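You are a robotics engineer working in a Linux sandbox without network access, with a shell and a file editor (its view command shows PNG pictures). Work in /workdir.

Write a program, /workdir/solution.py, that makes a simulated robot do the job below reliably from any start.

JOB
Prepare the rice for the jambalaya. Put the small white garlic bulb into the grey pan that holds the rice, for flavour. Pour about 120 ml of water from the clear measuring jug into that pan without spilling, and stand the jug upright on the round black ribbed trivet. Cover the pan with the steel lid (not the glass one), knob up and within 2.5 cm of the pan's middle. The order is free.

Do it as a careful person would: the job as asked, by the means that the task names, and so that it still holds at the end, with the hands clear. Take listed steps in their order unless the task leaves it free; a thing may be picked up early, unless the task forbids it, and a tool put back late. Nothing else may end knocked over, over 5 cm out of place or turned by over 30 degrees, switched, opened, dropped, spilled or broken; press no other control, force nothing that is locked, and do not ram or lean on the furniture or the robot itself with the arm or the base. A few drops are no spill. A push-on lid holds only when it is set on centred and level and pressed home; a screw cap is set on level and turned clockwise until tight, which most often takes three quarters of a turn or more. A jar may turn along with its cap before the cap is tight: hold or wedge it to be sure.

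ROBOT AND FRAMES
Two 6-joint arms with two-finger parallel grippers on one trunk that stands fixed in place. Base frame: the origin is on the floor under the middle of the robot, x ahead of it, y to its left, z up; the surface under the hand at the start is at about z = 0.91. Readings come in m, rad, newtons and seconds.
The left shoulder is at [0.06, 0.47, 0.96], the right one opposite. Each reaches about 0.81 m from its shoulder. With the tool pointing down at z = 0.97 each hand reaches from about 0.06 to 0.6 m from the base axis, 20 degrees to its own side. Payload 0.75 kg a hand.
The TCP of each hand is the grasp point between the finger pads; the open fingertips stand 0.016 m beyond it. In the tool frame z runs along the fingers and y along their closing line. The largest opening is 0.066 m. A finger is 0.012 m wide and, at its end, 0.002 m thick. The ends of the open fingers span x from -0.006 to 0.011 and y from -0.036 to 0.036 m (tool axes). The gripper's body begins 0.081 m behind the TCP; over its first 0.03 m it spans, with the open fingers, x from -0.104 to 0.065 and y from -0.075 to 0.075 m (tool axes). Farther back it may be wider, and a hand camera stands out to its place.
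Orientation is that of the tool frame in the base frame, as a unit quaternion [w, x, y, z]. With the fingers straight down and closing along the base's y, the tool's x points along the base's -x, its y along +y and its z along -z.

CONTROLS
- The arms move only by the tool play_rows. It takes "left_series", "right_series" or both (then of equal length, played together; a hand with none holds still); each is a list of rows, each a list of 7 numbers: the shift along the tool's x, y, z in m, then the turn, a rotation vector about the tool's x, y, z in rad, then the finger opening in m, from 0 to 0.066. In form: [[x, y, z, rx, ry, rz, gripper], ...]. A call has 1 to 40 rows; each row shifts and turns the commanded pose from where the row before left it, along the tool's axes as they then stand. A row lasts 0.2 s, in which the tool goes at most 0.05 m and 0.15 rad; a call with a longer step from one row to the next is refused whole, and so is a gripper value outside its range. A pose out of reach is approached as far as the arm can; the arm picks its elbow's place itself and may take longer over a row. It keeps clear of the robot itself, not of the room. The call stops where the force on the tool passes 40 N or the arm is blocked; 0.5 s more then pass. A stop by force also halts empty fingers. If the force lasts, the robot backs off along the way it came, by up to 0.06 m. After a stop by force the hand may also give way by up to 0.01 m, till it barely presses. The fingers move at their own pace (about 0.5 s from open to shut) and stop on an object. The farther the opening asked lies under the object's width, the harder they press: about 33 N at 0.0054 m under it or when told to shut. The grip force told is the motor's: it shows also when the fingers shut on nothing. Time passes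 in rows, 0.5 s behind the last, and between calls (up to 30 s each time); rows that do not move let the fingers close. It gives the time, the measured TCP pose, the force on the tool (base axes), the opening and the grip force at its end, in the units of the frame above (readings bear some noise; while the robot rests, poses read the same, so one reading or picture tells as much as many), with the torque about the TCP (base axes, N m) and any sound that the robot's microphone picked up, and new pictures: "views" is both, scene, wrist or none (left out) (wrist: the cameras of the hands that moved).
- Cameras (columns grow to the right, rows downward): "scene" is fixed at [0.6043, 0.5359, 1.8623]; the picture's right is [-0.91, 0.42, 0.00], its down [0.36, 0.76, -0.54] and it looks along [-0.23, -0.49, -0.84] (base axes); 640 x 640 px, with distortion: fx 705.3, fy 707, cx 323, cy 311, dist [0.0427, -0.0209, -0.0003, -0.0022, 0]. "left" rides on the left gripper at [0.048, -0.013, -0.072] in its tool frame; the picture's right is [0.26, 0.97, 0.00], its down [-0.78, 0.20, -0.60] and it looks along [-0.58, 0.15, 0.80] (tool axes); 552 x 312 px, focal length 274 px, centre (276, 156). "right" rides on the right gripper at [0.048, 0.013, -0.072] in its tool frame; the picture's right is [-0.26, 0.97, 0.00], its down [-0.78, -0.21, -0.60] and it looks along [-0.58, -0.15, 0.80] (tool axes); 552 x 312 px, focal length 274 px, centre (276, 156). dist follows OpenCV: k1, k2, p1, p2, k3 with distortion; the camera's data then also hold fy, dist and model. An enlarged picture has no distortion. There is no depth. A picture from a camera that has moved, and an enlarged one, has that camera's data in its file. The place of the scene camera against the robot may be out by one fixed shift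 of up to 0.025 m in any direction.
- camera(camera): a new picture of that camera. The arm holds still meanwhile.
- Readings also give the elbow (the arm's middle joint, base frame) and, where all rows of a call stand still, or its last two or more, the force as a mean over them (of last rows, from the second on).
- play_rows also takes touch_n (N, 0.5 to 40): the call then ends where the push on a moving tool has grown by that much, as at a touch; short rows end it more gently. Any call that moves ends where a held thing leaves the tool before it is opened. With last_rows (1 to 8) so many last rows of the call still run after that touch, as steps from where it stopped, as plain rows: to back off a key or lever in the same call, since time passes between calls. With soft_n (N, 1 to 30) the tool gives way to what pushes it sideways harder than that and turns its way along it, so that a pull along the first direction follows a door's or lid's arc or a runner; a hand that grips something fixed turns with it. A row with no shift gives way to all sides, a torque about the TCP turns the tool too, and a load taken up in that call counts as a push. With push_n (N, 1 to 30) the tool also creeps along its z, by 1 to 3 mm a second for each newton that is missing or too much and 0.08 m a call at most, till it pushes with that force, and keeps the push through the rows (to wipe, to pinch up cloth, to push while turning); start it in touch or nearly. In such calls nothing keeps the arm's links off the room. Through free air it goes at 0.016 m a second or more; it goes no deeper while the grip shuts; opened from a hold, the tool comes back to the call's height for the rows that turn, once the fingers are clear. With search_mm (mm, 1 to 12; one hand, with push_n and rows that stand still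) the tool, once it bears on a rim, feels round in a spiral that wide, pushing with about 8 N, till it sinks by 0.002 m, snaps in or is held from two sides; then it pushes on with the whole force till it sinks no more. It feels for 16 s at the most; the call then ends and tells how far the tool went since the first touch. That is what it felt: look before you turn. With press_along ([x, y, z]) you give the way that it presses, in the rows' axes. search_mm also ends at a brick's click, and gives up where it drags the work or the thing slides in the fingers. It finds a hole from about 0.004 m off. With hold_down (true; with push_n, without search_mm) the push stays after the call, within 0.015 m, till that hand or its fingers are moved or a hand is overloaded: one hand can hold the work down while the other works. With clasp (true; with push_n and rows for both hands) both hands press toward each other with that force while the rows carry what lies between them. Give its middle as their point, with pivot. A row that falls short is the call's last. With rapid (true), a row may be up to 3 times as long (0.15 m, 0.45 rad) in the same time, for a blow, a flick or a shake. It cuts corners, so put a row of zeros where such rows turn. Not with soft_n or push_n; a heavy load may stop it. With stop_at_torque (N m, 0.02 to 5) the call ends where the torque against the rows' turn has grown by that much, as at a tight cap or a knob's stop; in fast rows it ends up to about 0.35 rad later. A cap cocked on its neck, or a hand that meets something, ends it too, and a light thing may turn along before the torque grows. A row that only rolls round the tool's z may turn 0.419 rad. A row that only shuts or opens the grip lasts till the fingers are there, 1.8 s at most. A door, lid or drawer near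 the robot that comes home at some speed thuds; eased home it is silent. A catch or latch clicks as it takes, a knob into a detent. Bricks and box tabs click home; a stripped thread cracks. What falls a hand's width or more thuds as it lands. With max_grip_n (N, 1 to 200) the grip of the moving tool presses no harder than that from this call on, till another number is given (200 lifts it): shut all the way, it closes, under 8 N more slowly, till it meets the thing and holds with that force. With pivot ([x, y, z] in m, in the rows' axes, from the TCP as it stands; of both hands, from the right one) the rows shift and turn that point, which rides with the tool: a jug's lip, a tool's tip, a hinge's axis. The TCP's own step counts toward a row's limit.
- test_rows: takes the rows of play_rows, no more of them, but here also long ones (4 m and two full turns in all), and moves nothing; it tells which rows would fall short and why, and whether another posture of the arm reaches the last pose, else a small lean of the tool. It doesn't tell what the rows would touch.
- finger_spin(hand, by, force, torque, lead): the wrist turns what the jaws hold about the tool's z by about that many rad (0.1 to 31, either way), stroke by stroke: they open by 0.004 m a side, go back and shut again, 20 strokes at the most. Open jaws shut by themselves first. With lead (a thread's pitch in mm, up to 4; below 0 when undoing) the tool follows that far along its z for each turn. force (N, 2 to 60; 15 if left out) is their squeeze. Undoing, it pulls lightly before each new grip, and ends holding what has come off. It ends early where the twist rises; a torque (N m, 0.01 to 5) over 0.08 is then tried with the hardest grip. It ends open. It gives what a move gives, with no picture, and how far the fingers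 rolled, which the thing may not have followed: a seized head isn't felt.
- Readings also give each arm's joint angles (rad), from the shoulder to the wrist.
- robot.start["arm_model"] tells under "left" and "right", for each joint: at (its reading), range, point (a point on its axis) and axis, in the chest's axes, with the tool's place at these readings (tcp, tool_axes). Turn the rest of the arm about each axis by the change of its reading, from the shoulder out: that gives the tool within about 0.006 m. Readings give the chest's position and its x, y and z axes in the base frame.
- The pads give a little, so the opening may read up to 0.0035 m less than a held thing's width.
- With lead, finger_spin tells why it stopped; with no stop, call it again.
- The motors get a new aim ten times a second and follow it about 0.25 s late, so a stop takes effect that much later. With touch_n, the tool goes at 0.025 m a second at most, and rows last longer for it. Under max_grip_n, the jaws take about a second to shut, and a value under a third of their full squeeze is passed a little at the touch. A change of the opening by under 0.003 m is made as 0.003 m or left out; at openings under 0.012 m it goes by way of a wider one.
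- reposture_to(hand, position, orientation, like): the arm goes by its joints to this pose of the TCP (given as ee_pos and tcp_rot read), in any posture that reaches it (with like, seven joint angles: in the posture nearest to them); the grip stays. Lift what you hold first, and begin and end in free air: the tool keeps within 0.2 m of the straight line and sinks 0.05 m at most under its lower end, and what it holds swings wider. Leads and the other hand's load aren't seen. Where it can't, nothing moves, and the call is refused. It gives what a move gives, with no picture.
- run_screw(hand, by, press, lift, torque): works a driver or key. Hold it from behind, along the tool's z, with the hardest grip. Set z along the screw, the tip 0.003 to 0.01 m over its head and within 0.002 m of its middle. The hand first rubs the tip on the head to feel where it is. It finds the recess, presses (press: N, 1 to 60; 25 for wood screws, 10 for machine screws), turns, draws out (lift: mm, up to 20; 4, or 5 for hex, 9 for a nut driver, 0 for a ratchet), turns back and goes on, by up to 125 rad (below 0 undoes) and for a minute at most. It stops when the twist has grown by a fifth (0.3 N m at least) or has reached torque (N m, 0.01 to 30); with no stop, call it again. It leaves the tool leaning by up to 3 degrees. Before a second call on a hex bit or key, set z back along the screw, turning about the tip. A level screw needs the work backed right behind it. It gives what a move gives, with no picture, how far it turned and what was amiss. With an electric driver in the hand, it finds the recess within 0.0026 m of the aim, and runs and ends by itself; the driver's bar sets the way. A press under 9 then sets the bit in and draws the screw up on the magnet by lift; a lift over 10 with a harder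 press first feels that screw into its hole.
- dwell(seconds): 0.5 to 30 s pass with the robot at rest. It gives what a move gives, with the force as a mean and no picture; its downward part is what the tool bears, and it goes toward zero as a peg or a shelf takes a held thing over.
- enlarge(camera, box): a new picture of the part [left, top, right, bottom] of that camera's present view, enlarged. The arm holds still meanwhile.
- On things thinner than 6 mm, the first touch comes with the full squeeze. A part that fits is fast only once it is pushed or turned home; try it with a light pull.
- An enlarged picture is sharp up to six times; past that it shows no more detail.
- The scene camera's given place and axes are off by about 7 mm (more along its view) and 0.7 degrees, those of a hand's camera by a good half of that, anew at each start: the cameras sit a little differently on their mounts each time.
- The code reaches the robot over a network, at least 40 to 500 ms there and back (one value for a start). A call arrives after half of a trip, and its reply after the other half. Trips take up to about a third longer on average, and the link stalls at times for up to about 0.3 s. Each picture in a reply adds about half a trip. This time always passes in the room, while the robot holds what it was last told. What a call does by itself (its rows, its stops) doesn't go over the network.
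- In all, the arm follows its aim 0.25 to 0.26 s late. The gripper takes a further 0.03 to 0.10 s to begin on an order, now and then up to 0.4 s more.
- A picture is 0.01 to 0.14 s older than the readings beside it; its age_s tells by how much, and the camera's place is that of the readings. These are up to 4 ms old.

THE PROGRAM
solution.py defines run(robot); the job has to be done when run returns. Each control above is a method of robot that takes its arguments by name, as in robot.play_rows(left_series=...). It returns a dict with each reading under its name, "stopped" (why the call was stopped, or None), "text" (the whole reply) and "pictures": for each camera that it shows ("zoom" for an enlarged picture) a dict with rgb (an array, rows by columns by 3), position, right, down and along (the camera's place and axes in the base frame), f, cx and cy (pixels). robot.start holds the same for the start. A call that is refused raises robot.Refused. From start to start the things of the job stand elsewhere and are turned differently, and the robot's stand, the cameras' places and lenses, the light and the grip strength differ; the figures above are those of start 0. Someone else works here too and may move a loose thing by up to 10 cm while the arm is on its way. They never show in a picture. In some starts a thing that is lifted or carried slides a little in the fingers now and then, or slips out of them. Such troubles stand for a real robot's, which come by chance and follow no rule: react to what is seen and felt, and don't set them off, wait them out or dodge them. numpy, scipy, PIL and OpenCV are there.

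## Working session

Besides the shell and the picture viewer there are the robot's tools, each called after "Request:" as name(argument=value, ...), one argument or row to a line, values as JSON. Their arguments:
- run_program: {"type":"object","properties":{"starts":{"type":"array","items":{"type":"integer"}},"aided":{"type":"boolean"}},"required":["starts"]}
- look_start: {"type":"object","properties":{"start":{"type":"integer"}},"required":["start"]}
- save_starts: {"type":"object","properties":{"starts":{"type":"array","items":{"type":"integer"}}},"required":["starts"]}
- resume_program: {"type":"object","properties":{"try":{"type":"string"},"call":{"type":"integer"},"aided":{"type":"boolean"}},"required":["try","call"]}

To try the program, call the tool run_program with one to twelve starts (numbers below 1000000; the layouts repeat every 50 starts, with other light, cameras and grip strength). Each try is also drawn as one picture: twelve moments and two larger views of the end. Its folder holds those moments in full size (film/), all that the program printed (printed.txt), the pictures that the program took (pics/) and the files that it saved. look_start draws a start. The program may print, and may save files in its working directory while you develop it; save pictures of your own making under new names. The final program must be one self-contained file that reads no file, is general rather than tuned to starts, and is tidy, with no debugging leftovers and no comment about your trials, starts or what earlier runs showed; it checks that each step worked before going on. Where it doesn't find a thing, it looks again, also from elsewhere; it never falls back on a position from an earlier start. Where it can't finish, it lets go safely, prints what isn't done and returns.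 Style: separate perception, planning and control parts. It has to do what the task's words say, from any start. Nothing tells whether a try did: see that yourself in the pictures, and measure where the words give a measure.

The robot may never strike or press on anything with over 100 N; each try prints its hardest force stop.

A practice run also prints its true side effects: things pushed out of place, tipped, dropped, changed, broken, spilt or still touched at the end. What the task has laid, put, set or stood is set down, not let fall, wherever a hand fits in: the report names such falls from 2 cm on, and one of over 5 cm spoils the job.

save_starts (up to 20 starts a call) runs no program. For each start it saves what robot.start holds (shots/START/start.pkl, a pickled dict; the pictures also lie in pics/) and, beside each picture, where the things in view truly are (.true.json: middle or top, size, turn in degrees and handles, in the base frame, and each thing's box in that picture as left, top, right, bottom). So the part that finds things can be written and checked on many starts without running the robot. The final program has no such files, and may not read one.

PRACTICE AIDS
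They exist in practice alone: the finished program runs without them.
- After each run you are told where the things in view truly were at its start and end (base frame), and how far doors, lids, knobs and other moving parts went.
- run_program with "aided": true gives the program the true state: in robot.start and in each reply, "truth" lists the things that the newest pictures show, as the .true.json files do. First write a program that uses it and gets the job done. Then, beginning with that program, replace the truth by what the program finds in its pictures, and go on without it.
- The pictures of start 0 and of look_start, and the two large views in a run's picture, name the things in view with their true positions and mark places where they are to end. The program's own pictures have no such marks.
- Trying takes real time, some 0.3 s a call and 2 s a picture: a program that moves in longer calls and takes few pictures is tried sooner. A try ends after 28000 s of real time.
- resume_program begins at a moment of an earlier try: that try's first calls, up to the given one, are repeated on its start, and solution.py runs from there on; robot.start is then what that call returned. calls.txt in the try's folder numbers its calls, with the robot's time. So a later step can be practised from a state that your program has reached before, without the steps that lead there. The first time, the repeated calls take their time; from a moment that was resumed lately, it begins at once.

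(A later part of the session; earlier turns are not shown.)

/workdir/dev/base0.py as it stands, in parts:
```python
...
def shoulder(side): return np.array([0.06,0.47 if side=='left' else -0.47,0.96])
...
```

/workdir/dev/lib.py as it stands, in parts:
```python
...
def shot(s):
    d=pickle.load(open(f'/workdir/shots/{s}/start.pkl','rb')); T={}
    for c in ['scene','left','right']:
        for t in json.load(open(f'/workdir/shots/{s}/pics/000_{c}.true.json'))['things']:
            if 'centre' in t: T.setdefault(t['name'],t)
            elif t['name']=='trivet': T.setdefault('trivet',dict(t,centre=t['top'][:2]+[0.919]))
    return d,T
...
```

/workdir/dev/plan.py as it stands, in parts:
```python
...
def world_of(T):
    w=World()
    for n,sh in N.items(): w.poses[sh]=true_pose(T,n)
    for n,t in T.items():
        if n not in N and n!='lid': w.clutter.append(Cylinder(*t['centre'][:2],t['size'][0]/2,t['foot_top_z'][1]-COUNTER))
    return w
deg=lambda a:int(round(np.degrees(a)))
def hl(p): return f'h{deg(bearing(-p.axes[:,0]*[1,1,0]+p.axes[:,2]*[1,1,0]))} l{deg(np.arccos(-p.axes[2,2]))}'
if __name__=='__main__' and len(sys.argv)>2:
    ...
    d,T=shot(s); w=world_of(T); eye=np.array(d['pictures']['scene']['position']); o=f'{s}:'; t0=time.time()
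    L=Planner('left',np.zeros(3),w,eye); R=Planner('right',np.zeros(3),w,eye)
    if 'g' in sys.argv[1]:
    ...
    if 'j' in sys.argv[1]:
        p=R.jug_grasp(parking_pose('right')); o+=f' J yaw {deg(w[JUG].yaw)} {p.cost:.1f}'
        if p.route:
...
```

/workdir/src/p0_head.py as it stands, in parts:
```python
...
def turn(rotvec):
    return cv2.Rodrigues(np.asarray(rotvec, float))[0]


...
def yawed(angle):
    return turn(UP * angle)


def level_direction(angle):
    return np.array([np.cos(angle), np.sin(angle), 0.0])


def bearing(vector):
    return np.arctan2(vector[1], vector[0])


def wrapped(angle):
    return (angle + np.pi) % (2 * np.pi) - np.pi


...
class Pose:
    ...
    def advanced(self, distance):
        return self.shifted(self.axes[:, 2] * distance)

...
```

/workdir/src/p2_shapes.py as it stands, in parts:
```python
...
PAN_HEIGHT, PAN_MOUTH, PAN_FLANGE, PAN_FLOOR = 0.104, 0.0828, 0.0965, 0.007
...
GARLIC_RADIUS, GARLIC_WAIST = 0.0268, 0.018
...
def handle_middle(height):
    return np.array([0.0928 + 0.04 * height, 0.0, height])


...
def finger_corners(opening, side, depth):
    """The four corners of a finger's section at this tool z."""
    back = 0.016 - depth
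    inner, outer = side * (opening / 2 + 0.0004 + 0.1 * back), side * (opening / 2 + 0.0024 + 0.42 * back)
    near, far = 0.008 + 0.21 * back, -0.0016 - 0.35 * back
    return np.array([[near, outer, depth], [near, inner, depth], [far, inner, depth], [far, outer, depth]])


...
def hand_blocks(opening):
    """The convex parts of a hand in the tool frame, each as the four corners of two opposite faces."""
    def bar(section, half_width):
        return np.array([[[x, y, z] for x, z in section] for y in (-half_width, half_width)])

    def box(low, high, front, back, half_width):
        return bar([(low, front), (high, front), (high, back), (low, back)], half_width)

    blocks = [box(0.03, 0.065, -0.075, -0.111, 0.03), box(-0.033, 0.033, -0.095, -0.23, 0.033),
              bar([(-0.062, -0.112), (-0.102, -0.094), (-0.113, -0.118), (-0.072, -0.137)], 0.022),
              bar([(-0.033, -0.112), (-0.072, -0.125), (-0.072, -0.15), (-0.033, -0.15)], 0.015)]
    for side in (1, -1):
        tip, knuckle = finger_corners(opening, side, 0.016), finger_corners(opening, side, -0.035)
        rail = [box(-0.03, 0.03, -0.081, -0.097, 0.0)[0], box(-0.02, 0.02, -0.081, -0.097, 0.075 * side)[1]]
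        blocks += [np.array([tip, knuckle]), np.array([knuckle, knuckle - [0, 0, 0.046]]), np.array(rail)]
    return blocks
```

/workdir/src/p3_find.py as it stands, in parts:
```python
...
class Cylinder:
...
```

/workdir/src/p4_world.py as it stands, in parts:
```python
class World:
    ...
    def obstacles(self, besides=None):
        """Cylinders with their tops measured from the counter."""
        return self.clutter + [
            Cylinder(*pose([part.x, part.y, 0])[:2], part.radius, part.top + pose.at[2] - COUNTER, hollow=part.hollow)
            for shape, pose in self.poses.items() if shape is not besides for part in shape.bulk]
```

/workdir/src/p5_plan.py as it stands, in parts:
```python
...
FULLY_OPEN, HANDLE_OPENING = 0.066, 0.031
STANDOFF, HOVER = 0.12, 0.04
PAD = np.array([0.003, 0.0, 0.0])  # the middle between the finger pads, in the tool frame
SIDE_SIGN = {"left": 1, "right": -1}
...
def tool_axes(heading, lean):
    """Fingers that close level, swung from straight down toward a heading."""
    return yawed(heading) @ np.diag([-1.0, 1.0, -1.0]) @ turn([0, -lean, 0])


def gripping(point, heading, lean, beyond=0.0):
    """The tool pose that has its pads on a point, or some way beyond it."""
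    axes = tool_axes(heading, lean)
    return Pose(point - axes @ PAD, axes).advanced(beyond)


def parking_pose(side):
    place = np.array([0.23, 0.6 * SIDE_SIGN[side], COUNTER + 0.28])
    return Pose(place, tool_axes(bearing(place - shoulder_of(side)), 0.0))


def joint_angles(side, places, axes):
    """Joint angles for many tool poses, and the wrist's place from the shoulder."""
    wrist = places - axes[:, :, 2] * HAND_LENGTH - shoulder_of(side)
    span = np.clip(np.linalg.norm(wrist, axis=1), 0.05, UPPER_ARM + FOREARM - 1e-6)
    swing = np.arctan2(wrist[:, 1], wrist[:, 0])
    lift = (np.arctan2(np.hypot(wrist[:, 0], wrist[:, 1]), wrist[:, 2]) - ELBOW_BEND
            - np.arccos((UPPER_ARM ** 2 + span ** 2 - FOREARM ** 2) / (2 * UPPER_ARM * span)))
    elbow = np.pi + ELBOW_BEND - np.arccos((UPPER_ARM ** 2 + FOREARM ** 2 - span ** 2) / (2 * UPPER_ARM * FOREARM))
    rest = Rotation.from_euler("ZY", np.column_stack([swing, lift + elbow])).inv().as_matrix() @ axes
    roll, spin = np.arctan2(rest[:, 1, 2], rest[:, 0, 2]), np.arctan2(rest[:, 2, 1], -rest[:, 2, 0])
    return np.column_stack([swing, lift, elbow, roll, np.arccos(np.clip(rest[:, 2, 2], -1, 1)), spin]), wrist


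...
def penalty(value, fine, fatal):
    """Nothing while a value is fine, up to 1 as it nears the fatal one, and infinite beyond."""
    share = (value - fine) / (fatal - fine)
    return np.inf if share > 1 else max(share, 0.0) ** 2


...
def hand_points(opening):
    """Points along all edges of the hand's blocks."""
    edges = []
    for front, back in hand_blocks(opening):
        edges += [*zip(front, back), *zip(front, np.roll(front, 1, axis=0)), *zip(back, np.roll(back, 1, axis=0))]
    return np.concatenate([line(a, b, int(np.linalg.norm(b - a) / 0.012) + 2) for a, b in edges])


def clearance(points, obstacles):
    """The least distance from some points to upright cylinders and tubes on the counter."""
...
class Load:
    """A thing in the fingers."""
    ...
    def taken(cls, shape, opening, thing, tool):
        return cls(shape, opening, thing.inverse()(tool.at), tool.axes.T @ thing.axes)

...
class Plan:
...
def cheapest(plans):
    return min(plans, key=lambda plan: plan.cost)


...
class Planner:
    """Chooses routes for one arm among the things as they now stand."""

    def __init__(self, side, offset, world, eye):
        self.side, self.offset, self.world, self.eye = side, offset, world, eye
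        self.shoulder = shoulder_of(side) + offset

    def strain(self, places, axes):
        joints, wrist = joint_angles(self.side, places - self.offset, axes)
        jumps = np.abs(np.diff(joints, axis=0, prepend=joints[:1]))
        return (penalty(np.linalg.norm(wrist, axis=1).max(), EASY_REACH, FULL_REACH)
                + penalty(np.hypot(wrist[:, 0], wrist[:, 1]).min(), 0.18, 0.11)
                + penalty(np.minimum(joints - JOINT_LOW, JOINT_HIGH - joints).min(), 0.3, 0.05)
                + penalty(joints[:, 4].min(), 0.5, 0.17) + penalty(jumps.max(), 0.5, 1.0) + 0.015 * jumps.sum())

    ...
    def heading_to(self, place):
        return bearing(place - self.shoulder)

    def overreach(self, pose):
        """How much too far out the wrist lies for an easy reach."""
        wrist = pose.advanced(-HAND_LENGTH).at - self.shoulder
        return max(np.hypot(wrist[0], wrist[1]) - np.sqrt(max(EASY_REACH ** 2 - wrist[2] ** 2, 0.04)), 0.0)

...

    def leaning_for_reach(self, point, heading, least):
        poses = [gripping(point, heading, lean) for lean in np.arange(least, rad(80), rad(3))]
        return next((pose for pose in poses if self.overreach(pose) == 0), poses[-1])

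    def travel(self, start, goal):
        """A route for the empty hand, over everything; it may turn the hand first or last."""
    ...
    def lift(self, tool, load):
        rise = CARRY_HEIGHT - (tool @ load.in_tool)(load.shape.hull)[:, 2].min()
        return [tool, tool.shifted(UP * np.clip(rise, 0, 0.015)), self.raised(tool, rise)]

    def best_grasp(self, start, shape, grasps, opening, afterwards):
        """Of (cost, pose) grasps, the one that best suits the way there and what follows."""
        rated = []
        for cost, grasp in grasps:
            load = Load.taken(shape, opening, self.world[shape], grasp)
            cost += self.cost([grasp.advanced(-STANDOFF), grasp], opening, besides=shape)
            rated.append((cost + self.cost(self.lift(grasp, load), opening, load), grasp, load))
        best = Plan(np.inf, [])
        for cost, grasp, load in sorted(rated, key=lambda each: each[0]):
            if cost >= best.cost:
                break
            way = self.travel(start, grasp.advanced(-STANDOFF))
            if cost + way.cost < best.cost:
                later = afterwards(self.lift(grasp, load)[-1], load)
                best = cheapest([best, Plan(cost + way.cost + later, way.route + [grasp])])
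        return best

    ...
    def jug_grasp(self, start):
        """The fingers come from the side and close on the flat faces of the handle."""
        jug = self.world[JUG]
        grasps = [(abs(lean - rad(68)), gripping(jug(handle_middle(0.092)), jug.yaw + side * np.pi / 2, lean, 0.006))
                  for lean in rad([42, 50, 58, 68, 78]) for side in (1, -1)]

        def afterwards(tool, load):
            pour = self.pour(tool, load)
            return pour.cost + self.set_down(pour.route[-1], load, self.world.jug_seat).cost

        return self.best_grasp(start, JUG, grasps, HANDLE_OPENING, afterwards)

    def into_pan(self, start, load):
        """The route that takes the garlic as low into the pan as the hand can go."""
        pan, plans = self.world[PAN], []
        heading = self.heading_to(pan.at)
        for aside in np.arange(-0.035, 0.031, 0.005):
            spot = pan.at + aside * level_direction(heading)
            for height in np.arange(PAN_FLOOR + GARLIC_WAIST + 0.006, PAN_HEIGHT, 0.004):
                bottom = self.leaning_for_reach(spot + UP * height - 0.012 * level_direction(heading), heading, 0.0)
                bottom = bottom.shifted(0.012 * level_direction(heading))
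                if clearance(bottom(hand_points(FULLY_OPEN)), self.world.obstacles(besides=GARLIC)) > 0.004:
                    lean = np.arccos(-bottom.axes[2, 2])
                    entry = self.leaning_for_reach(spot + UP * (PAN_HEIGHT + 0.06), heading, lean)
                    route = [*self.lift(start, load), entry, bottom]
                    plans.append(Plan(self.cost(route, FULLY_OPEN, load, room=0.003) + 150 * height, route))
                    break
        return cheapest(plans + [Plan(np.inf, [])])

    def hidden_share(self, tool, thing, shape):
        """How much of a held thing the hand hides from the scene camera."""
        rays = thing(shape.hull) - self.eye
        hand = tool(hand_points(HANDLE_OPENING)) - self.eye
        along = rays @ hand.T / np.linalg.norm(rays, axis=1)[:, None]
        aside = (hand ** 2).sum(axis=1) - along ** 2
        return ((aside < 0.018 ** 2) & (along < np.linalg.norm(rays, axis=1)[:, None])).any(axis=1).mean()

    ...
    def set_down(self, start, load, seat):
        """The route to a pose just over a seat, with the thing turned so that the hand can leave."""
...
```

View /workdir/pics/a.png

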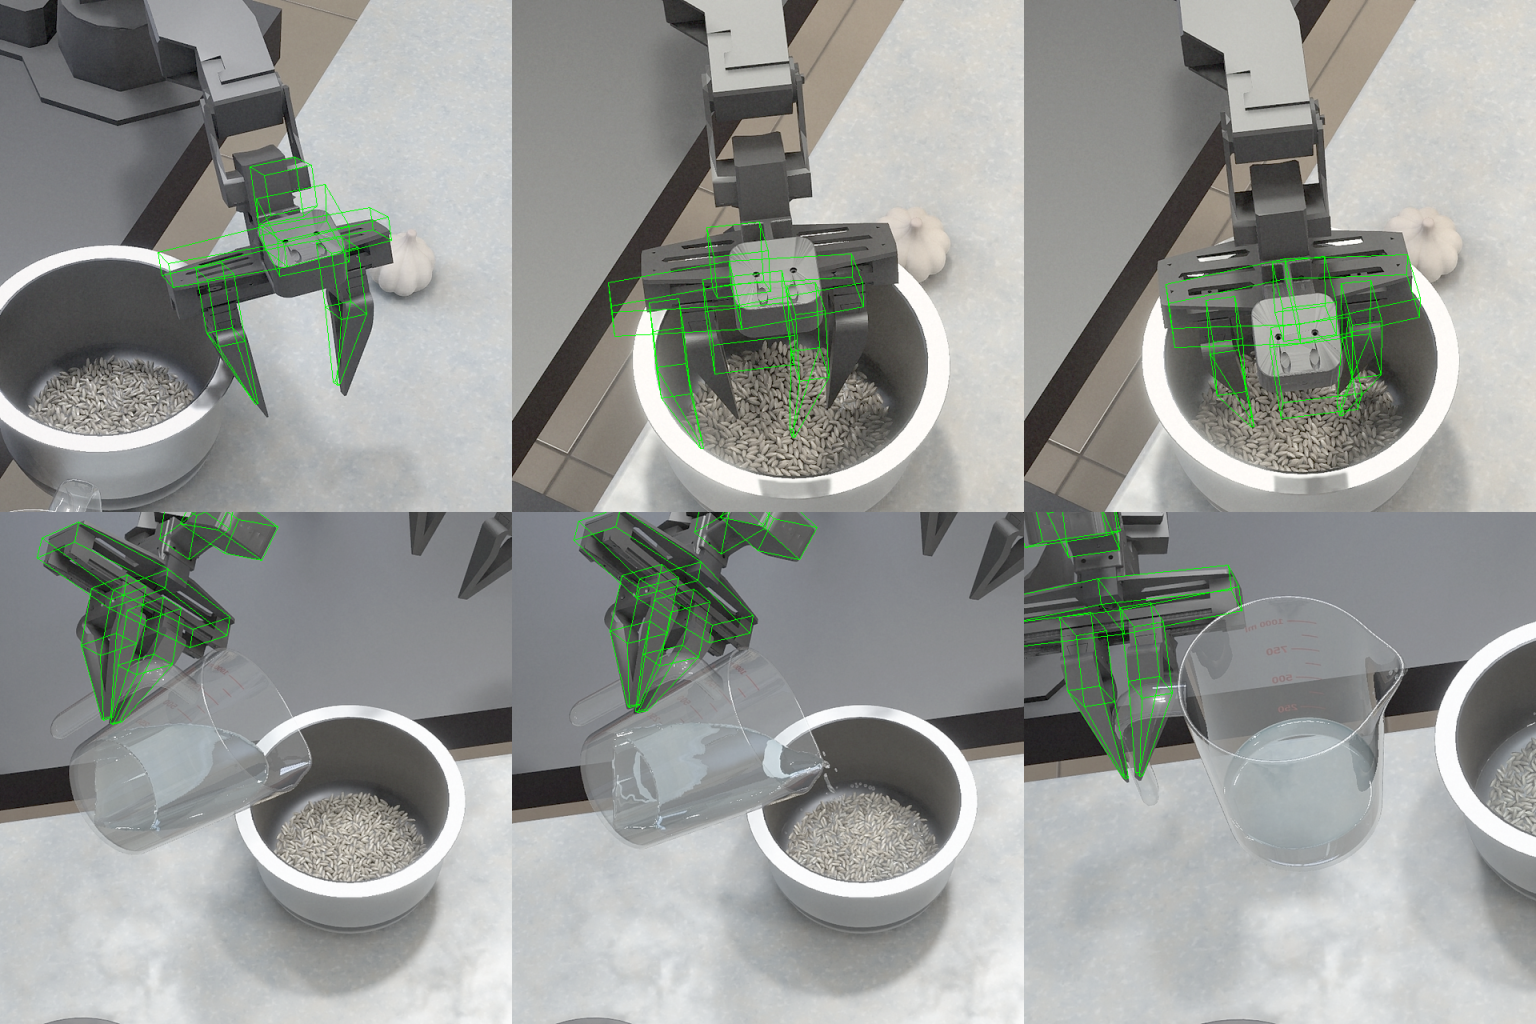

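```bash
cd /workdir; python3 - <<'E'
p='src/p2_shapes.py'; s=open(p).read()
s=s[:s.index("    blocks = [box(0.03")]+'''    blocks = [box(-0.022, 0.022, -0.081, -0.113, 0.075), box(0.03, 0.065, -0.075, -0.111, 0.03),
              box(-0.033, 0.033, -0.113, -0.23, 0.033), box(-0.072, -0.033, -0.115, -0.145, 0.015),
              bar([(-0.062, -0.112), (-0.102, -0.094), (-0.113, -0.118), (-0.072, -0.137)], 0.022)]
    for side in (1, -1):
        tip, knuckle = finger_corners(opening, side, 0.016), finger_corners(opening, side, -0.035)
        blocks += [np.array([tip, knuckle]), np.array([knuckle, knuckle - [0, 0, 0.046]])]
    return blocks
'''
open(p,'w').write(s)
p='src/p5_plan.py'; s=open(p).read()
s=s.replace('''def gripping(point, heading, lean, beyond=0.0):
    """The tool pose that has its pads on a point, or some way beyond it."""
    axes = tool_axes(heading, lean)
''','''def gripping(point, heading, lean, beyond=0.0, roll=0.0):
    """The tool pose that has its pads on a point, or some way beyond it."""
    axes = tool_axes(heading, lean) @ yawed(roll)
''')
s=s.replace('''def joint_angles(side, places, axes):
    """Joint angles for many tool poses, and the wrist's place from the shoulder."""''','''def joint_angles(side, bend, places, axes):
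    """Joint angles for many tool poses, with the wrist bent forward (1) or back (-1), and the wrist's place."""''')
s=s.replace('''    roll, spin = np.arctan2(rest[:, 1, 2], rest[:, 0, 2]), np.arctan2(rest[:, 2, 1], -rest[:, 2, 0])
    return np.column_stack([swing, lift, elbow, roll, np.arccos(np.clip(rest[:, 2, 2], -1, 1)), spin]), wrist''','''    roll = np.arctan2(bend * rest[:, 1, 2], bend * rest[:, 0, 2])
    spin = np.arctan2(bend * rest[:, 2, 1], -bend * rest[:, 2, 0])
    pitch, mirror = bend * np.arccos(np.clip(rest[:, 2, 2], -1, 1)), -SIDE_SIGN[side]
    return np.column_stack([mirror * swing, lift, elbow, mirror * roll, pitch, mirror * spin]), wrist''')
s=s.replace('''side, offset, world, eye):
        self.side, self.offset, self.world, self.eye = side, offset, world, eye''','''side, bend, offset, world, eye):
        self.side, self.bend, self.offset, self.world, self.eye = side, bend, offset, world, eye''')
s=s.replace("joint_angles(self.side, places","joint_angles(self.side, self.bend, places").replace("penalty(joints[:, 4].min(), 0.5, 0.17)","penalty(np.abs(joints[:, 4]).min(), 0.45, 0.15)")
s=s.replace('''point, heading, least):
        poses = [gripping(point, heading, lean) for lean in np.arange(least, rad(80), rad(3))]
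        return next((pose for pose in poses if self.overreach(pose) == 0), poses[-1])''','''point, heading, roll, stretch):
        """The most upright tool pose at a point that the arm reaches with at most this much overreach."""
        poses = (gripping(point, heading, lean, roll=roll) for lean in rad(np.arange(0, 80, 3)))
        return next((pose for pose in poses if self.overreach(pose) <= stretch), gripping(point, heading, rad(80)))''')
a=s.index("    def into_pan"); b=s.index("    def hidden_share")
s=s[:a]+'''    def into_pan(self, start, load):
        """The route that takes the garlic as low into the pan as the hand can go.

        Where the hand has to lean far, it goes deeper when it is rolled over by half a turn.
        """
        pan, plans = self.world[PAN], [Plan(np.inf, [])]
        outward_way = self.heading_to(pan.at)
        for roll, swing in rad([(0, 0), (0, 25), (0, -25), (180, 18), (180, -18)]):
            for aside in np.arange(-0.024, 0.033, 0.008):
                spot = pan.at + aside * level_direction(outward_way + swing)
                for height in np.arange(PAN_FLOOR + GARLIC_WAIST + 0.006, PAN_HEIGHT, 0.004):
                    bottom = self.leaning_for_reach(spot + UP * height, outward_way + swing, roll, 0.006)
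                    if clearance(bottom(hand_points(FULLY_OPEN)), self.world.obstacles(besides=GARLIC)) > 0.005:
                        entry = self.leaning_for_reach(spot + UP * (PAN_HEIGHT + 0.07), outward_way + swing, roll, 0.0)
                        route = [*self.lift(start, load), entry, bottom]
                        cost = self.cost(route, FULLY_OPEN, load, room=0.01)
                        plans.append(Plan(cost + 100 * (height - 0.03) + 0.3 * roll, route))
                        break
        return cheapest(plans)

'''+s[b:]
s=s.replace("for lean in rad([42, 50, 58, 68, 78]) for side in (1, -1)]","for lean in rad([56, 62, 68, 75, 83]) for side in (1, -1)]")
s=s.replace("            way = self.travel(start, grasp.advanced(-STANDOFF))\n","            way = self.travel(start, grasp.advanced(-STANDOFF)) if self.bend > 0 else Plan(0.7, [])\n")
open(p,'w').write(s)
p='dev/plan.py'; s=open(p).read()
s=s.replace("Planner('left',np","Planner('left',1,np").replace("R=Planner('right',np.zeros(3),w,eye)","R=Planner('right',1,np.zeros(3),w,eye); R2=Planner('right',-1,np.zeros(3),w,eye)")
s=s.replace("p=R.jug_grasp(parking_pose('right')); o+=f' J yaw {deg(w[JUG].yaw)} {p.cost:.1f}'","p=R.jug_grasp(parking_pose('right')); p2=R2.jug_grasp(parking_pose('right')); o+=f' J yaw {deg(w[JUG].yaw)} {p.cost:.1f}/{p2.cost:.1f}'\n        if p2.cost<p.cost: p=p2; R=R2")
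open(p,'w').write(s)
E
(python3 dev/plan.py gj 0 25 > /tmp/a.txt &  python3 dev/plan.py gj 25 50 > /tmp/b.txt; wait); cat /tmp/a.txt /tmp/b.txt | sed 's/G 0.. h-[0-9]* l[0-9]*//'
```

```text
0:  in 5.1 h115 l42 fall 37 off 14 J yaw -111 1.7/3.2 h-21 l68 pour -96 0.5 hid 0.22 triv -120 0.0 2.2s
1:  in 0.9 h-48 l24 fall -0 off 35 J yaw -178 1.2/inf h92 l75 pour -156 0.7 hid 0.62 triv 168 0.0 1.5s
2:  in 2.7 h-44 l30 fall 20 off 35 J yaw 177 1.1/2.1 h87 l75 pour 180 0.4 hid 0.31 triv 156 0.1 1.5s
3:  in 0.2 h-76 l3 fall -1 off 11 J yaw 98 1.6/2.4 h8 l62 pour 156 0.4 hid 0.28 triv 96 0.1 1.5s
4:  in 0.6 h-58 l21 fall -1 off 35 J yaw -90 2.0/1.9 h0 l68 pour -84 0.5 hid 0.22 triv -108 0.1 1.4s
5:  in 0.6 h-52 l21 fall -1 off 35 J yaw -143 1.7/inf h127 l56 pour -168 0.4 hid 0.20 triv 156 0.1 1.0s
6:  in 0.4 h-47 l15 fall -1 off 35 J yaw 77 1.1/2.8 h-13 l62 pour 156 0.4 hid 0.23 triv 108 0.1 1.5s
7:  in 0.2 h-49 l6 fall -1 off 27 J yaw -82 inf/inf 0.5s
8:  in 0.2 h-38 l3 fall -1 off 11 J yaw -77 2.4/inf h13 l83 pour -72 1.2 hid 0.35 triv -96 0.1 1.2s
9:  in 0.2 h-53 l6 fall -1 off 27 J yaw 85 1.5/2.2 h-5 l62 pour 156 0.4 hid 0.30 triv 96 0.1 1.5s
10:  in 4.2 h-45 l27 fall 36 off 13 J yaw -85 inf/inf 0.9s
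11:  in 5.9 h-46 l39 fall 52 off 6 J yaw -1 1.2/inf h89 l62 pour -72 0.5 hid 0.39 triv -108 0.1 1.4s
12:  in 6.2 h-45 l42 fall 57 off 14 J yaw -129 1.2/inf h-39 l68 pour -96 0.4 hid 0.23 triv -108 0.0 1.8s
13:  in 5.5 h146 l45 fall 41 off 14 J yaw -112 1.0/1.5 h-22 l68 pour -96 0.3 hid 0.22 triv -120 0.1 1.8s
14:  in 0.2 h-50 l0 fall -1 off 3 J yaw -115 1.5/2.9 h-25 l68 pour -84 0.3 hid 0.24 triv -108 0.0 1.4s
15:  in 0.5 h-52 l18 fall -1 off 35 J yaw 107 1.2/2.5 h17 l56 pour 156 0.4 hid 0.28 triv 108 0.1 1.6s
16:  in 4.3 h150 l33 fall 24 off 5 J yaw 99 1.3/3.3 h9 l62 pour 144 0.4 hid 0.32 triv 144 0.1 1.9s
17:  in 6.0 h-46 l39 fall 52 off 14 J yaw -92 1.8/2.5 h-2 l62 pour -84 0.6 hid 0.45 triv -96 0.1 1.9s
18:  in 1.9 h-42 l24 fall 12 off 27 J yaw 89 1.2/inf h-1 l68 pour 156 0.6 hid 0.24 triv 96 0.1 1.6s
19:  in 2.7 h-50 l30 fall 20 off 35 J yaw -70 2.5/inf h20 l56 pour -60 0.9 hid 0.22 triv -60 0.1 1.5s
20:  in 3.4 h113 l27 fall 20 off 5 J yaw -90 2.3/2.5 h0 l56 pour -84 0.3 hid 0.20 triv -108 0.1 1.6s
21:  in 0.3 h-56 l9 fall -1 off 27 J yaw -76 inf/inf 0.4s
22:  in 5.9 h-67 l48 fall 45 off 14 J yaw -177 0.9/inf h93 l68 pour 180 0.5 hid 0.37 triv 144 0.1 1.8s
23:  in 0.6 h-53 l21 fall -1 off 35 J yaw -40 1.1/2.7 h50 l62 pour -96 0.6 hid 0.42 triv -120 0.0 1.4s
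24:  in 0.8 h-55 l24 fall -0 off 35 J yaw -100 2.2/2.9 h-10 l56 pour -96 0.5 hid 0.30 triv -120 0.1 1.5s
25:  in 0.6 h-49 l21 fall -1 off 35 J yaw 109 1.1/2.2 h19 l62 pour 156 0.3 hid 0.19 triv 96 0.1 1.8s
26:  in 5.6 h141 l45 fall 41 off 14 J yaw -137 1.3/inf h-47 l62 pour -108 0.3 hid 0.22 triv -132 0.1 1.4s
27:  in 6.7 h-40 l45 fall 61 off 14 J yaw 71 2.2/inf h-19 l75 pour 144 0.9 hid 0.17 triv 180 0.8 1.8s
28:  in 0.2 h-47 l3 fall -1 off 11 J yaw -103 1.2/1.8 h-13 l68 pour -84 0.4 hid 0.29 triv -120 0.0 1.2s
29:  in 3.1 h116 l24 fall 16 off 3 J yaw 163 1.6/2.3 h73 l56 pour 156 0.5 hid 0.32 triv 96 0.1 1.6s
30:  in 0.8 h-40 l24 fall -0 off 35 J yaw 149 3.4/inf h59 l83 pour 180 1.2 hid 0.40 triv 144 0.1 1.3s
31:  in 5.5 h146 l45 fall 41 off 14 J yaw -82 4.8/inf h8 l56 pour -96 1.5 hid 0.54 triv -108 0.0 1.3s
32:  in 0.2 h-52 l9 fall -1 off 27 J yaw -8 1.2/4.7 h82 l62 pour -36 0.7 hid 0.57 triv -24 0.1 1.3s
33:  in 0.8 h-56 l24 fall -0 off 35 J yaw -70 inf/inf 0.6s
34:  in 5.2 h154 l42 fall 37 off 14 J yaw -89 3.5/inf h1 l56 pour -60 0.9 hid 0.22 triv -36 0.2 1.3s
35:  in 0.6 h-55 l21 fall -1 off 35 J yaw -38 0.9/1.5 h52 l62 pour -60 0.4 hid 0.20 triv -60 0.1 1.5s
36:  in 3.6 h146 l30 fall 24 off 5 J yaw 47 2.6/inf h-43 l56 pour 144 0.5 hid 0.21 triv 96 0.1 1.2s
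37:  in 0.2 h-52 l0 fall -1 off 3 J yaw 122 1.7/2.3 h32 l62 pour 156 0.4 hid 0.31 triv 108 0.1 1.5s
38:  in 0.2 h-55 l6 fall -1 off 27 J yaw -101 1.3/1.5 h-11 l68 pour -96 0.4 hid 0.31 triv -120 0.1 1.3s
39:  in 0.4 h-56 l18 fall -1 off 35 J yaw 126 inf/inf 0.6s
40:  in 3.6 h146 l24 fall 16 off 3 J yaw -87 1.3/1.8 h3 l56 pour -84 0.3 hid 0.21 triv -96 0.1 1.4s
41:  in 0.8 h-48 l24 fall -0 off 35 J yaw -60 2.8/inf h30 l56 pour -60 0.6 hid 0.24 triv -48 0.1 0.9s
42:  in 0.2 h-52 l0 fall -1 off 3 J yaw 137 inf/inf 0.5s
43:  in 0.2 h-45 l3 fall -1 off 11 J yaw 99 1.4/2.8 h9 l62 pour 156 0.4 hid 0.30 triv 96 0.1 1.4s
44:  in 5.6 h180 l45 fall 41 off 14 J yaw -130 1.7/inf h-40 l68 pour -84 0.7 hid 0.49 triv -96 0.1 1.5s
45:  in 0.6 h-47 l21 fall -1 off 35 J yaw -84 1.4/1.6 h6 l68 pour -84 0.4 hid 0.24 triv -108 0.0 1.6s
46:  in 0.8 h-54 l24 fall -0 off 35 J yaw -68 2.0/inf h22 l56 pour -48 0.4 hid 0.22 triv -60 0.0 1.2s
47:  in 2.1 h-57 l27 fall 12 off 35 J yaw 175 0.8/1.8 h85 l68 pour -156 0.3 hid 0.19 triv 156 0.1 1.8s
48:  in 3.6 h121 l30 fall 24 off 5 J yaw -3 inf/inf 1.3s
49:  in 4.2 h-44 l27 fall 36 off 13 J yaw -61 1.6/3.4 h29 l62 pour -60 0.5 hid 0.22 triv -60 0.1 1.6s
```

```bash
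cd /workdir; cat > dev/t.py <<'E'
import sys; sys.argv=sys.argv[:1]
exec(open('/workdir/dev/plan.py').read())
for s in (7,10,21,33,39,42,48,30):
    d,T=shot(s); w=world_of(T); jug=w[JUG]; R=Planner('right',1,np.zeros(3),w,np.array(d['pictures']['scene']['position']))
    print(s,'jug',jug.at[:2],deg(jug.yaw),'pan',w[PAN].at[:2],'jar',T['oregano jar']['centre'][:2],'triv',w[TRIVET].at[:2])
    for side in(1,-1):
        if abs(wrapped(jug.yaw+side*np.pi/2-R.heading_to(jug.at)))>2: continue
        for lean in (56,68,83):
            g=gripping(jug(handle_middle(0.092)),jug.yaw+side*np.pi/2,rad(lean),0.006); ld=Load.taken(JUG,0.031,jug,g)
            P=[g.advanced(-0.12),g.advanced(-0.04),g,R.lift(g,ld)[-1]]
            q,wr=joint_angles('right',1,np.array([p.at for p in P]),np.array([p.axes for p in P]))
            print('  ',side,lean,'q5,q6',np.degrees(q[:,3:5]).round().astype(int).tolist(),'q2',np.degrees(q[:,1]).round().min(),'q4',np.degrees(q[:,2]).round().max(),'r',np.hypot(wr[:,0],wr[:,1]).round(2)[[0,2]],'clear',[round(clearance(p(hand_points(0.031)),w.obstacles(JUG)),3) for p in P[:3]])
E
python3 dev/t.py
```

```text
7 jug [ 0.3642 -0.2551] -82 pan [0.418 0.061] jar [0.44, -0.48] triv [ 0.569 -0.189]
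   1 56 q5,q6 [[-48, 53], [-55, 28], [-69, 21], [-29, 42]] q2 -51.0 q4 146.0 r [0.1  0.19] clear [np.float64(0.158), np.float64(0.11), np.float64(0.093)]
   1 68 q5,q6 [[-71, 59], [-96, 30], [-117, 27], [-51, 31]] q2 -54.0 q4 156.0 r [0.08 0.17] clear [np.float64(0.16), np.float64(0.111), np.float64(0.095)]
   1 83 q5,q6 [[-93, 74], [-131, 51], [-143, 50], [-97, 28]] q2 -45.0 q4 170.0 r [0.08 0.16] clear [np.float64(0.163), np.float64(0.112), np.float64(0.096)]
10 jug [ 0.3519 -0.278 ] -85 pan [0.522 0.008] jar [0.44, -0.53] triv [ 0.569 -0.275]
   1 56 q5,q6 [[-50, 62], [-53, 32], [-65, 23], [-30, 45]] q2 -56.0 q4 149.0 r [0.08 0.16] clear [np.float64(0.19), np.float64(0.143), np.float64(0.125)]
   1 68 q5,q6 [[-69, 74], [-89, 34], [-110, 28], [-50, 35]] q2 -59.0 q4 158.0 r [0.07 0.15] clear [np.float64(0.193), np.float64(0.144), np.float64(0.127)]
   1 83 q5,q6 [[-83, 89], [-123, 53], [-139, 51], [-92, 31]] q2 -48.0 q4 171.0 r [0.07 0.13] clear [np.float64(0.196), np.float64(0.145), np.float64(0.128)]
21 jug [ 0.3539 -0.2324] -76 pan [0.375 0.006] jar [0.44, -0.53] triv [ 0.568 -0.23 ]
   1 56 q5,q6 [[-44, 46], [-52, 24], [-68, 17], [-25, 40]] q2 -51.0 q4 145.0 r [0.11 0.19] clear [np.float64(0.2), np.float64(0.159), np.float64(0.119)]
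   1 68 q5,q6 [[-70, 49], [-102, 25], [-124, 24], [-46, 27]] q2 -55.0 q4 156.0 r [0.08 0.18] clear [np.float64(0.201), np.float64(0.158), np.float64(0.119)]
   1 83 q5,q6 [[-99, 64], [-139, 48], [-149, 49], [-101, 23]] q2 -48.0 q4 171.0 r [0.07 0.16] clear [np.float64(0.202), np.float64(0.156), np.float64(0.119)]
33 jug [ 0.3876 -0.2628] -70 pan [ 0.4   -0.028] jar [0.44, -0.53] triv [ 0.59 -0.24]
   1 56 q5,q6 [[11, 29], [18, 12], [37, 5], [5, 34]] q2 -47.0 q4 142.0 r [0.12 0.22] clear [np.float64(0.145), np.float64(0.103), np.float64(0.083)]
   1 68 q5,q6 [[42, 12], [156, 11], [167, 17], [13, 17]] q2 -53.0 q4 156.0 r [0.09 0.2 ] clear [np.float64(0.143), np.float64(0.101), np.float64(0.082)]
   1 83 q5,q6 [[155, 28], [172, 43], [174, 45], [151, 9]] q2 -48.0 q4 171.0 r [0.07 0.19] clear [np.float64(0.143), np.float64(0.1), np.float64(0.081)]
39 jug [ 0.3666 -0.2985] 126 pan [ 0.386 -0.015] jar [0.44, -0.58] triv [ 0.59 -0.29]
   -1 56 q5,q6 [[-40, 42], [-49, 21], [-67, 15], [-22, 39]] q2 -51.0 q4 144.0 r [0.11 0.2 ] clear [np.float64(0.19), np.float64(0.124), np.float64(0.095)]
   -1 68 q5,q6 [[-69, 42], [-107, 22], [-130, 22], [-42, 25]] q2 -56.0 q4 156.0 r [0.08 0.18] clear [np.float64(0.196), np.float64(0.126), np.float64(0.094)]
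   -1 83 q5,q6 [[-103, 57], [-145, 47], [-154, 48], [-105, 20]] q2 -49.0 q4 171.0 r [0.07 0.17] clear [np.float64(0.201), np.float64(0.128), np.float64(0.094)]
42 jug [ 0.3905 -0.2369] 137 pan [0.386 0.057] jar [0.44, -0.48] triv [ 0.59 -0.19]
   -1 56 q5,q6 [[-11, 27], [-18, 10], [-38, 4], [-5, 34]] q2 -43.0 q4 141.0 r [0.14 0.24] clear [np.float64(0.213), np.float64(0.145), np.float64(0.114)]
   -1 68 q5,q6 [[-50, 9], [-160, 12], [-169, 17], [-12, 16]] q2 -47.0 q4 154.0 r [0.11 0.22] clear [np.float64(0.212), np.float64(0.147), np.float64(0.113)]
   -1 83 q5,q6 [[-162, 31], [-173, 44], [-175, 45], [-156, 10]] q2 -41.0 q4 169.0 r [0.09 0.2 ] clear [np.float64(0.208), np.float64(0.149), np.float64(0.113)]
48 jug [ 0.362  -0.2673] -3 pan [0.546 0.05 ] jar [0.44, -0.48] triv [ 0.59 -0.19]
   1 56 q5,q6 [[56, 87], [59, 75], [61, 69], [56, 83]] q2 6.0 q4 103.0 r [0.39 0.39] clear [np.float64(0.046), np.float64(0.039), np.float64(0.065)]
   1 68 q5,q6 [[66, 90], [71, 79], [74, 74], [69, 82]] q2 6.0 q4 107.0 r [0.39 0.39] clear [np.float64(0.005), np.float64(0.029), np.float64(0.037)]
   1 83 q5,q6 [[76, 96], [83, 87], [87, 83], [84, 84]] q2 8.0 q4 110.0 r [0.4  0.39] clear [np.float64(-0.008), np.float64(-0.006), np.float64(-0.003)]
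30 jug [ 0.4211 -0.1767] 149 pan [0.517 0.081] jar [0.49, -0.48] triv [ 0.624 -0.281]
   -1 56 q5,q6 [[37, 27], [53, 15], [68, 11], [19, 34]] q2 -31.0 q4 134.0 r [0.19 0.29] clear [np.float64(0.237), np.float64(0.188), np.float64(0.155)]
   -1 68 q5,q6 [[91, 21], [130, 19], [141, 20], [42, 19]] q2 -33.0 q4 147.0 r [0.16 0.27] clear [np.float64(0.223), np.float64(0.19), np.float64(0.153)]
   -1 83 q5,q6 [[142, 45], [156, 46], [160, 45], [126, 18]] q2 -24.0 q4 160.0 r [0.14 0.25] clear [np.float64(0.215), np.float64(0.192), np.float64(0.153)]
```

```bash
cd /workdir; python3 - <<'E'
p='src/p5_plan.py'; s=open(p).read()
s=s.replace('''def joint_angles(side, bend, places, axes):
    """Joint angles for many tool poses, with the wrist bent forward (1) or back (-1), and the wrist's place."""''','''def joint_angles(side, places, axes):
    """Joint angles for many tool poses, with the wrist bent forward, and the wrist's place from the shoulder."""''')
s=s.replace('''    roll = np.arctan2(bend * rest[:, 1, 2], bend * rest[:, 0, 2])
    spin = np.arctan2(bend * rest[:, 2, 1], -bend * rest[:, 2, 0])
    pitch, mirror = bend * np.arccos(np.clip(rest[:, 2, 2], -1, 1)), -SIDE_SIGN[side]''','''    roll, spin = np.arctan2(rest[:, 1, 2], rest[:, 0, 2]), np.arctan2(rest[:, 2, 1], -rest[:, 2, 0])
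    pitch, mirror = np.arccos(np.clip(rest[:, 2, 2], -1, 1)), -SIDE_SIGN[side]''')
s=s.replace('''side, bend, offset, world, eye):
        self.side, self.bend, self.offset, self.world, self.eye = side, bend, offset, world, eye''','''side, offset, world, eye):
        self.side, self.offset, self.world, self.eye = side, offset, world, eye''')
s=s.replace("joint_angles(self.side, self.bend, places","joint_angles(self.side, places").replace("penalty(np.abs(joints[:, 4]).min(), 0.45, 0.15)","penalty(joints[:, 4].min(), 0.4, 0.08)")
a=s.index("    def best_grasp"); b=s.index("    def into_pan")
s=s[:a]+'''    def best_grasp(self, start, shape, approaches, opening, afterwards):
        """Of several (cost, approach) pairs, the one that best suits the way there and what follows."""
        rated = []
        for cost, approach in approaches:
            load = Load.taken(shape, opening, self.world[shape], approach[-1])
            cost += self.cost(approach, opening, besides=shape) + self.cost(self.lift(approach[-1], load), opening, load)
            rated.append((cost, approach, load))
        best = Plan(np.inf, [])
        for cost, approach, load in sorted(rated, key=lambda each: each[0]):
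            if cost >= best.cost:
                break
            way = self.travel(start, approach[0])
            if cost + way.cost < best.cost:
                later = afterwards(self.lift(approach[-1], load)[-1], load)
                best = cheapest([best, Plan(cost + way.cost + later, way.route[:-1] + approach)])
        return best

    def approaches_from_above(self, point, leans, beyond):
        for lean in rad(leans):
            for swing in rad([0, -20, 20, -40, 40, -65, 65]):
                grasp = gripping(point, self.heading_to(point) + swing, lean, beyond)
                yield 0.3 * lean + 0.1 * abs(swing), [grasp.advanced(-0.11), grasp.advanced(-0.04), grasp]

    def approaches_to_handle(self):
        """The fingers swoop in from the side, to close on the flat faces of the handle."""
        jug = self.world[JUG]
        point = jug(handle_middle(0.09))
        for side in (1, -1):
            for swing in rad([0, 7, 14]):
                heading = jug.yaw + side * (np.pi / 2 + swing)
                for lean in rad([57, 63, 69, 76]):
                    grasp = gripping(point, heading, lean, 0.006)
                    yield (abs(lean - rad(67)) + 3 * swing,
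                           [gripping(point, heading, lean - rad(25), -0.11), grasp.advanced(-0.045), grasp])

    def garlic_grasp(self, start):
        approaches = self.approaches_from_above(self.world[GARLIC](UP * GARLIC_WAIST), [10, 25, 40, 55], -0.007)
        return self.best_grasp(start, GARLIC, approaches, FULLY_OPEN, lambda tool, load: 0.0)

    def lid_grasp(self, start):
        approaches = self.approaches_from_above(self.world[LID](UP * KNOB_MIDDLE), [15, 25, 35, 43, 50, 56, 62, 68], 0)
        return self.best_grasp(start, LID, approaches, FULLY_OPEN,
                               lambda tool, load: self.set_down(tool, load, self.world.lid_seat).cost)

    def jug_grasp(self, start):
        def afterwards(tool, load):
            pour = self.pour(tool, load)
            return pour.cost + self.set_down(pour.route[-1], load, self.world.jug_seat).cost

        return self.best_grasp(start, JUG, self.approaches_to_handle(), HANDLE_OPENING, afterwards)

'''+s[b:]
s=s.replace("STANDOFF, HOVER = 0.12, 0.04","HOVER = 0.04")
open(p,'w').write(s)
p='dev/plan.py'; s=open(p).read()
s=s.replace("Planner('left',1,np","Planner('left',np").replace("R=Planner('right',1,np.zeros(3),w,eye); R2=Planner('right',-1,np.zeros(3),w,eye)","R=Planner('right',np.zeros(3),w,eye)")
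s=s.replace("p=R.jug_grasp(parking_pose('right')); p2=R2.jug_grasp(parking_pose('right')); o+=f' J yaw {deg(w[JUG].yaw)} {p.cost:.1f}/{p2.cost:.1f}'\n        if p2.cost<p.cost: p=p2; R=R2","p=R.jug_grasp(parking_pose('right')); o+=f' J yaw {deg(w[JUG].yaw)} {p.cost:.1f}'")
s=s.replace("""f'h{deg(bearing(-p.axes[:,0]*[1,1,0]+p.axes[:,2]*[1,1,0]))} l{deg(np.arccos(-p.axes[2,2]))}'""","""f'h{deg(bearing(p.axes[:,1])-np.pi/2)} l{deg(np.arccos(-p.axes[2,2]))}'""")
open(p,'w').write(s)
E
(python3 dev/plan.py j 0 25 > /tmp/a.txt &  python3 dev/plan.py j 25 50 > /tmp/b.txt; wait); cat /tmp/a.txt /tmp/b.txt | awk '$5>1.7 || $5=="inf"'
cat > dev/t.py <<'E'
exec(open('/workdir/dev/lib.py').read())
obs=[Cylinder(0,0,PAN_FLANGE,PAN_HEIGHT,hollow=PAN_MOUTH)]
for w in (0.066,0.058):
  for roll in(0,180):
    print('roll',roll,'w',w,'aside',np.arange(-0.024,0.041,0.008))
    for lean in (25,30,35,40,45):
        row=[]
        for a in np.arange(-0.024,0.041,0.008):
            for h in np.arange(0.13,0.025,-0.001):
                p=gripping(np.array([a,0,COUNTER+h]),0,rad(lean),roll=rad(roll))
                if clearance(p(hand_points(w)),obs)<0.001: break
            row.append(round((h-0.007*np.cos(rad(lean))-0.026)*1000))
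        hh=COUNTER+0.06+0.2*np.cos(rad(lean))-0.96
        print('  lean',lean,'reach %.3f'%(np.sqrt(0.597**2-hh**2)+0.2*np.sin(rad(lean))),row)
E
python3 dev/t.py
```

```text
8: J yaw -77 inf 0.9s
10: J yaw -85 1.9 h5 l57 pour -60 0.6 hid 0.37 triv -48 0.1 0.3s
24: J yaw -100 1.8 h-10 l57 pour -96 0.5 hid 0.30 triv -120 0.1 0.5s
27: J yaw 71 1.8 h-19 l76 pour 144 0.7 hid 0.18 triv 180 0.6 1.0s
30: J yaw 149 3.0 h59 l76 pour 180 1.4 hid 0.41 triv 144 0.1 0.7s
31: J yaw -82 2.3 h8 l57 pour -96 1.2 hid 0.52 triv -108 0.0 0.7s
36: J yaw 47 3.0 h-43 l57 pour 144 0.8 hid 0.21 triv 96 0.1 0.6s
39: J yaw 126 1.8 h29 l57 pour 168 0.4 hid 0.23 triv 108 0.1 1.2s
42: J yaw 137 1.9 h33 l57 pour 168 0.4 hid 0.25 triv 120 0.1 0.9s
48: J yaw -3 1.9 h87 l69 pour -60 1.1 hid 0.46 triv -36 0.1 1.0s
roll 0 w 0.066 aside [-0.024 -0.016 -0.008  0.     0.008  0.016  0.024  0.032  0.04 ]
  lean 25 reach 0.650 [27, 21, 31, 31, 31, 14, -2, -7, -7]
  lean 30 reach 0.668 [40, 27, 33, 39, 39, 31, 22, 7, -7]
  lean 35 reach 0.686 [43, 34, 40, 47, 47, 47, 32, 25, 0]
  lean 40 reach 0.703 [48, 39, 41, 56, 56, 56, 49, 35, 28]
  lean 45 reach 0.719 [60, 52, 48, 64, 64, 64, 58, 52, 39]
roll 180 w 0.066 aside [-0.024 -0.016 -0.008  0.     0.008  0.016  0.024  0.032  0.04 ]
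  lean 25 reach 0.650 [50, 29, 10, 10, 10, 10, 9, 15, 32]
  lean 30 reach 0.668 [53, 33, 24, 15, 15, 15, 17, 26, 35]
  lean 35 reach 0.686 [57, 47, 38, 20, 20, 20, 20, 27, 46]
  lean 40 reach 0.703 [61, 52, 44, 35, 28, 28, 28, 39, 49]
  lean 45 reach 0.719 [65, 56, 48, 40, 34, 34, 34, 40, 61]
roll 0 w 0.058 aside [-0.024 -0.016 -0.008  0.     0.008  0.016  0.024  0.032  0.04 ]
  lean 25 reach 0.650 [26, 21, 31, 31, 31, 14, -2, -7, -7]
  lean 30 reach 0.668 [30, 27, 33, 39, 39, 31, 22, 7, -7]
  lean 35 reach 0.686 [43, 33, 40, 47, 47, 47, 32, 25, 0]
  lean 40 reach 0.703 [48, 39, 41, 56, 56, 56, 49, 35, 28]
  lean 45 reach 0.719 [52, 44, 48, 64, 64, 64, 58, 52, 39]
roll 180 w 0.058 aside [-0.024 -0.016 -0.008  0.     0.008  0.016  0.024  0.032  0.04 ]
  lean 25 reach 0.650 [40, 19, 10, 10, 10, 10, 9, 15, 32]
  lean 30 reach 0.668 [43, 33, 15, 15, 15, 15, 17, 26, 35]
  lean 35 reach 0.686 [56, 38, 28, 20, 20, 20, 20, 27, 46]
  lean 40 reach 0.703 [61, 52, 43, 28, 28, 28, 28, 39, 49]
  lean 45 reach 0.719 [65, 56, 48, 40, 34, 34, 34, 40, 61]
```

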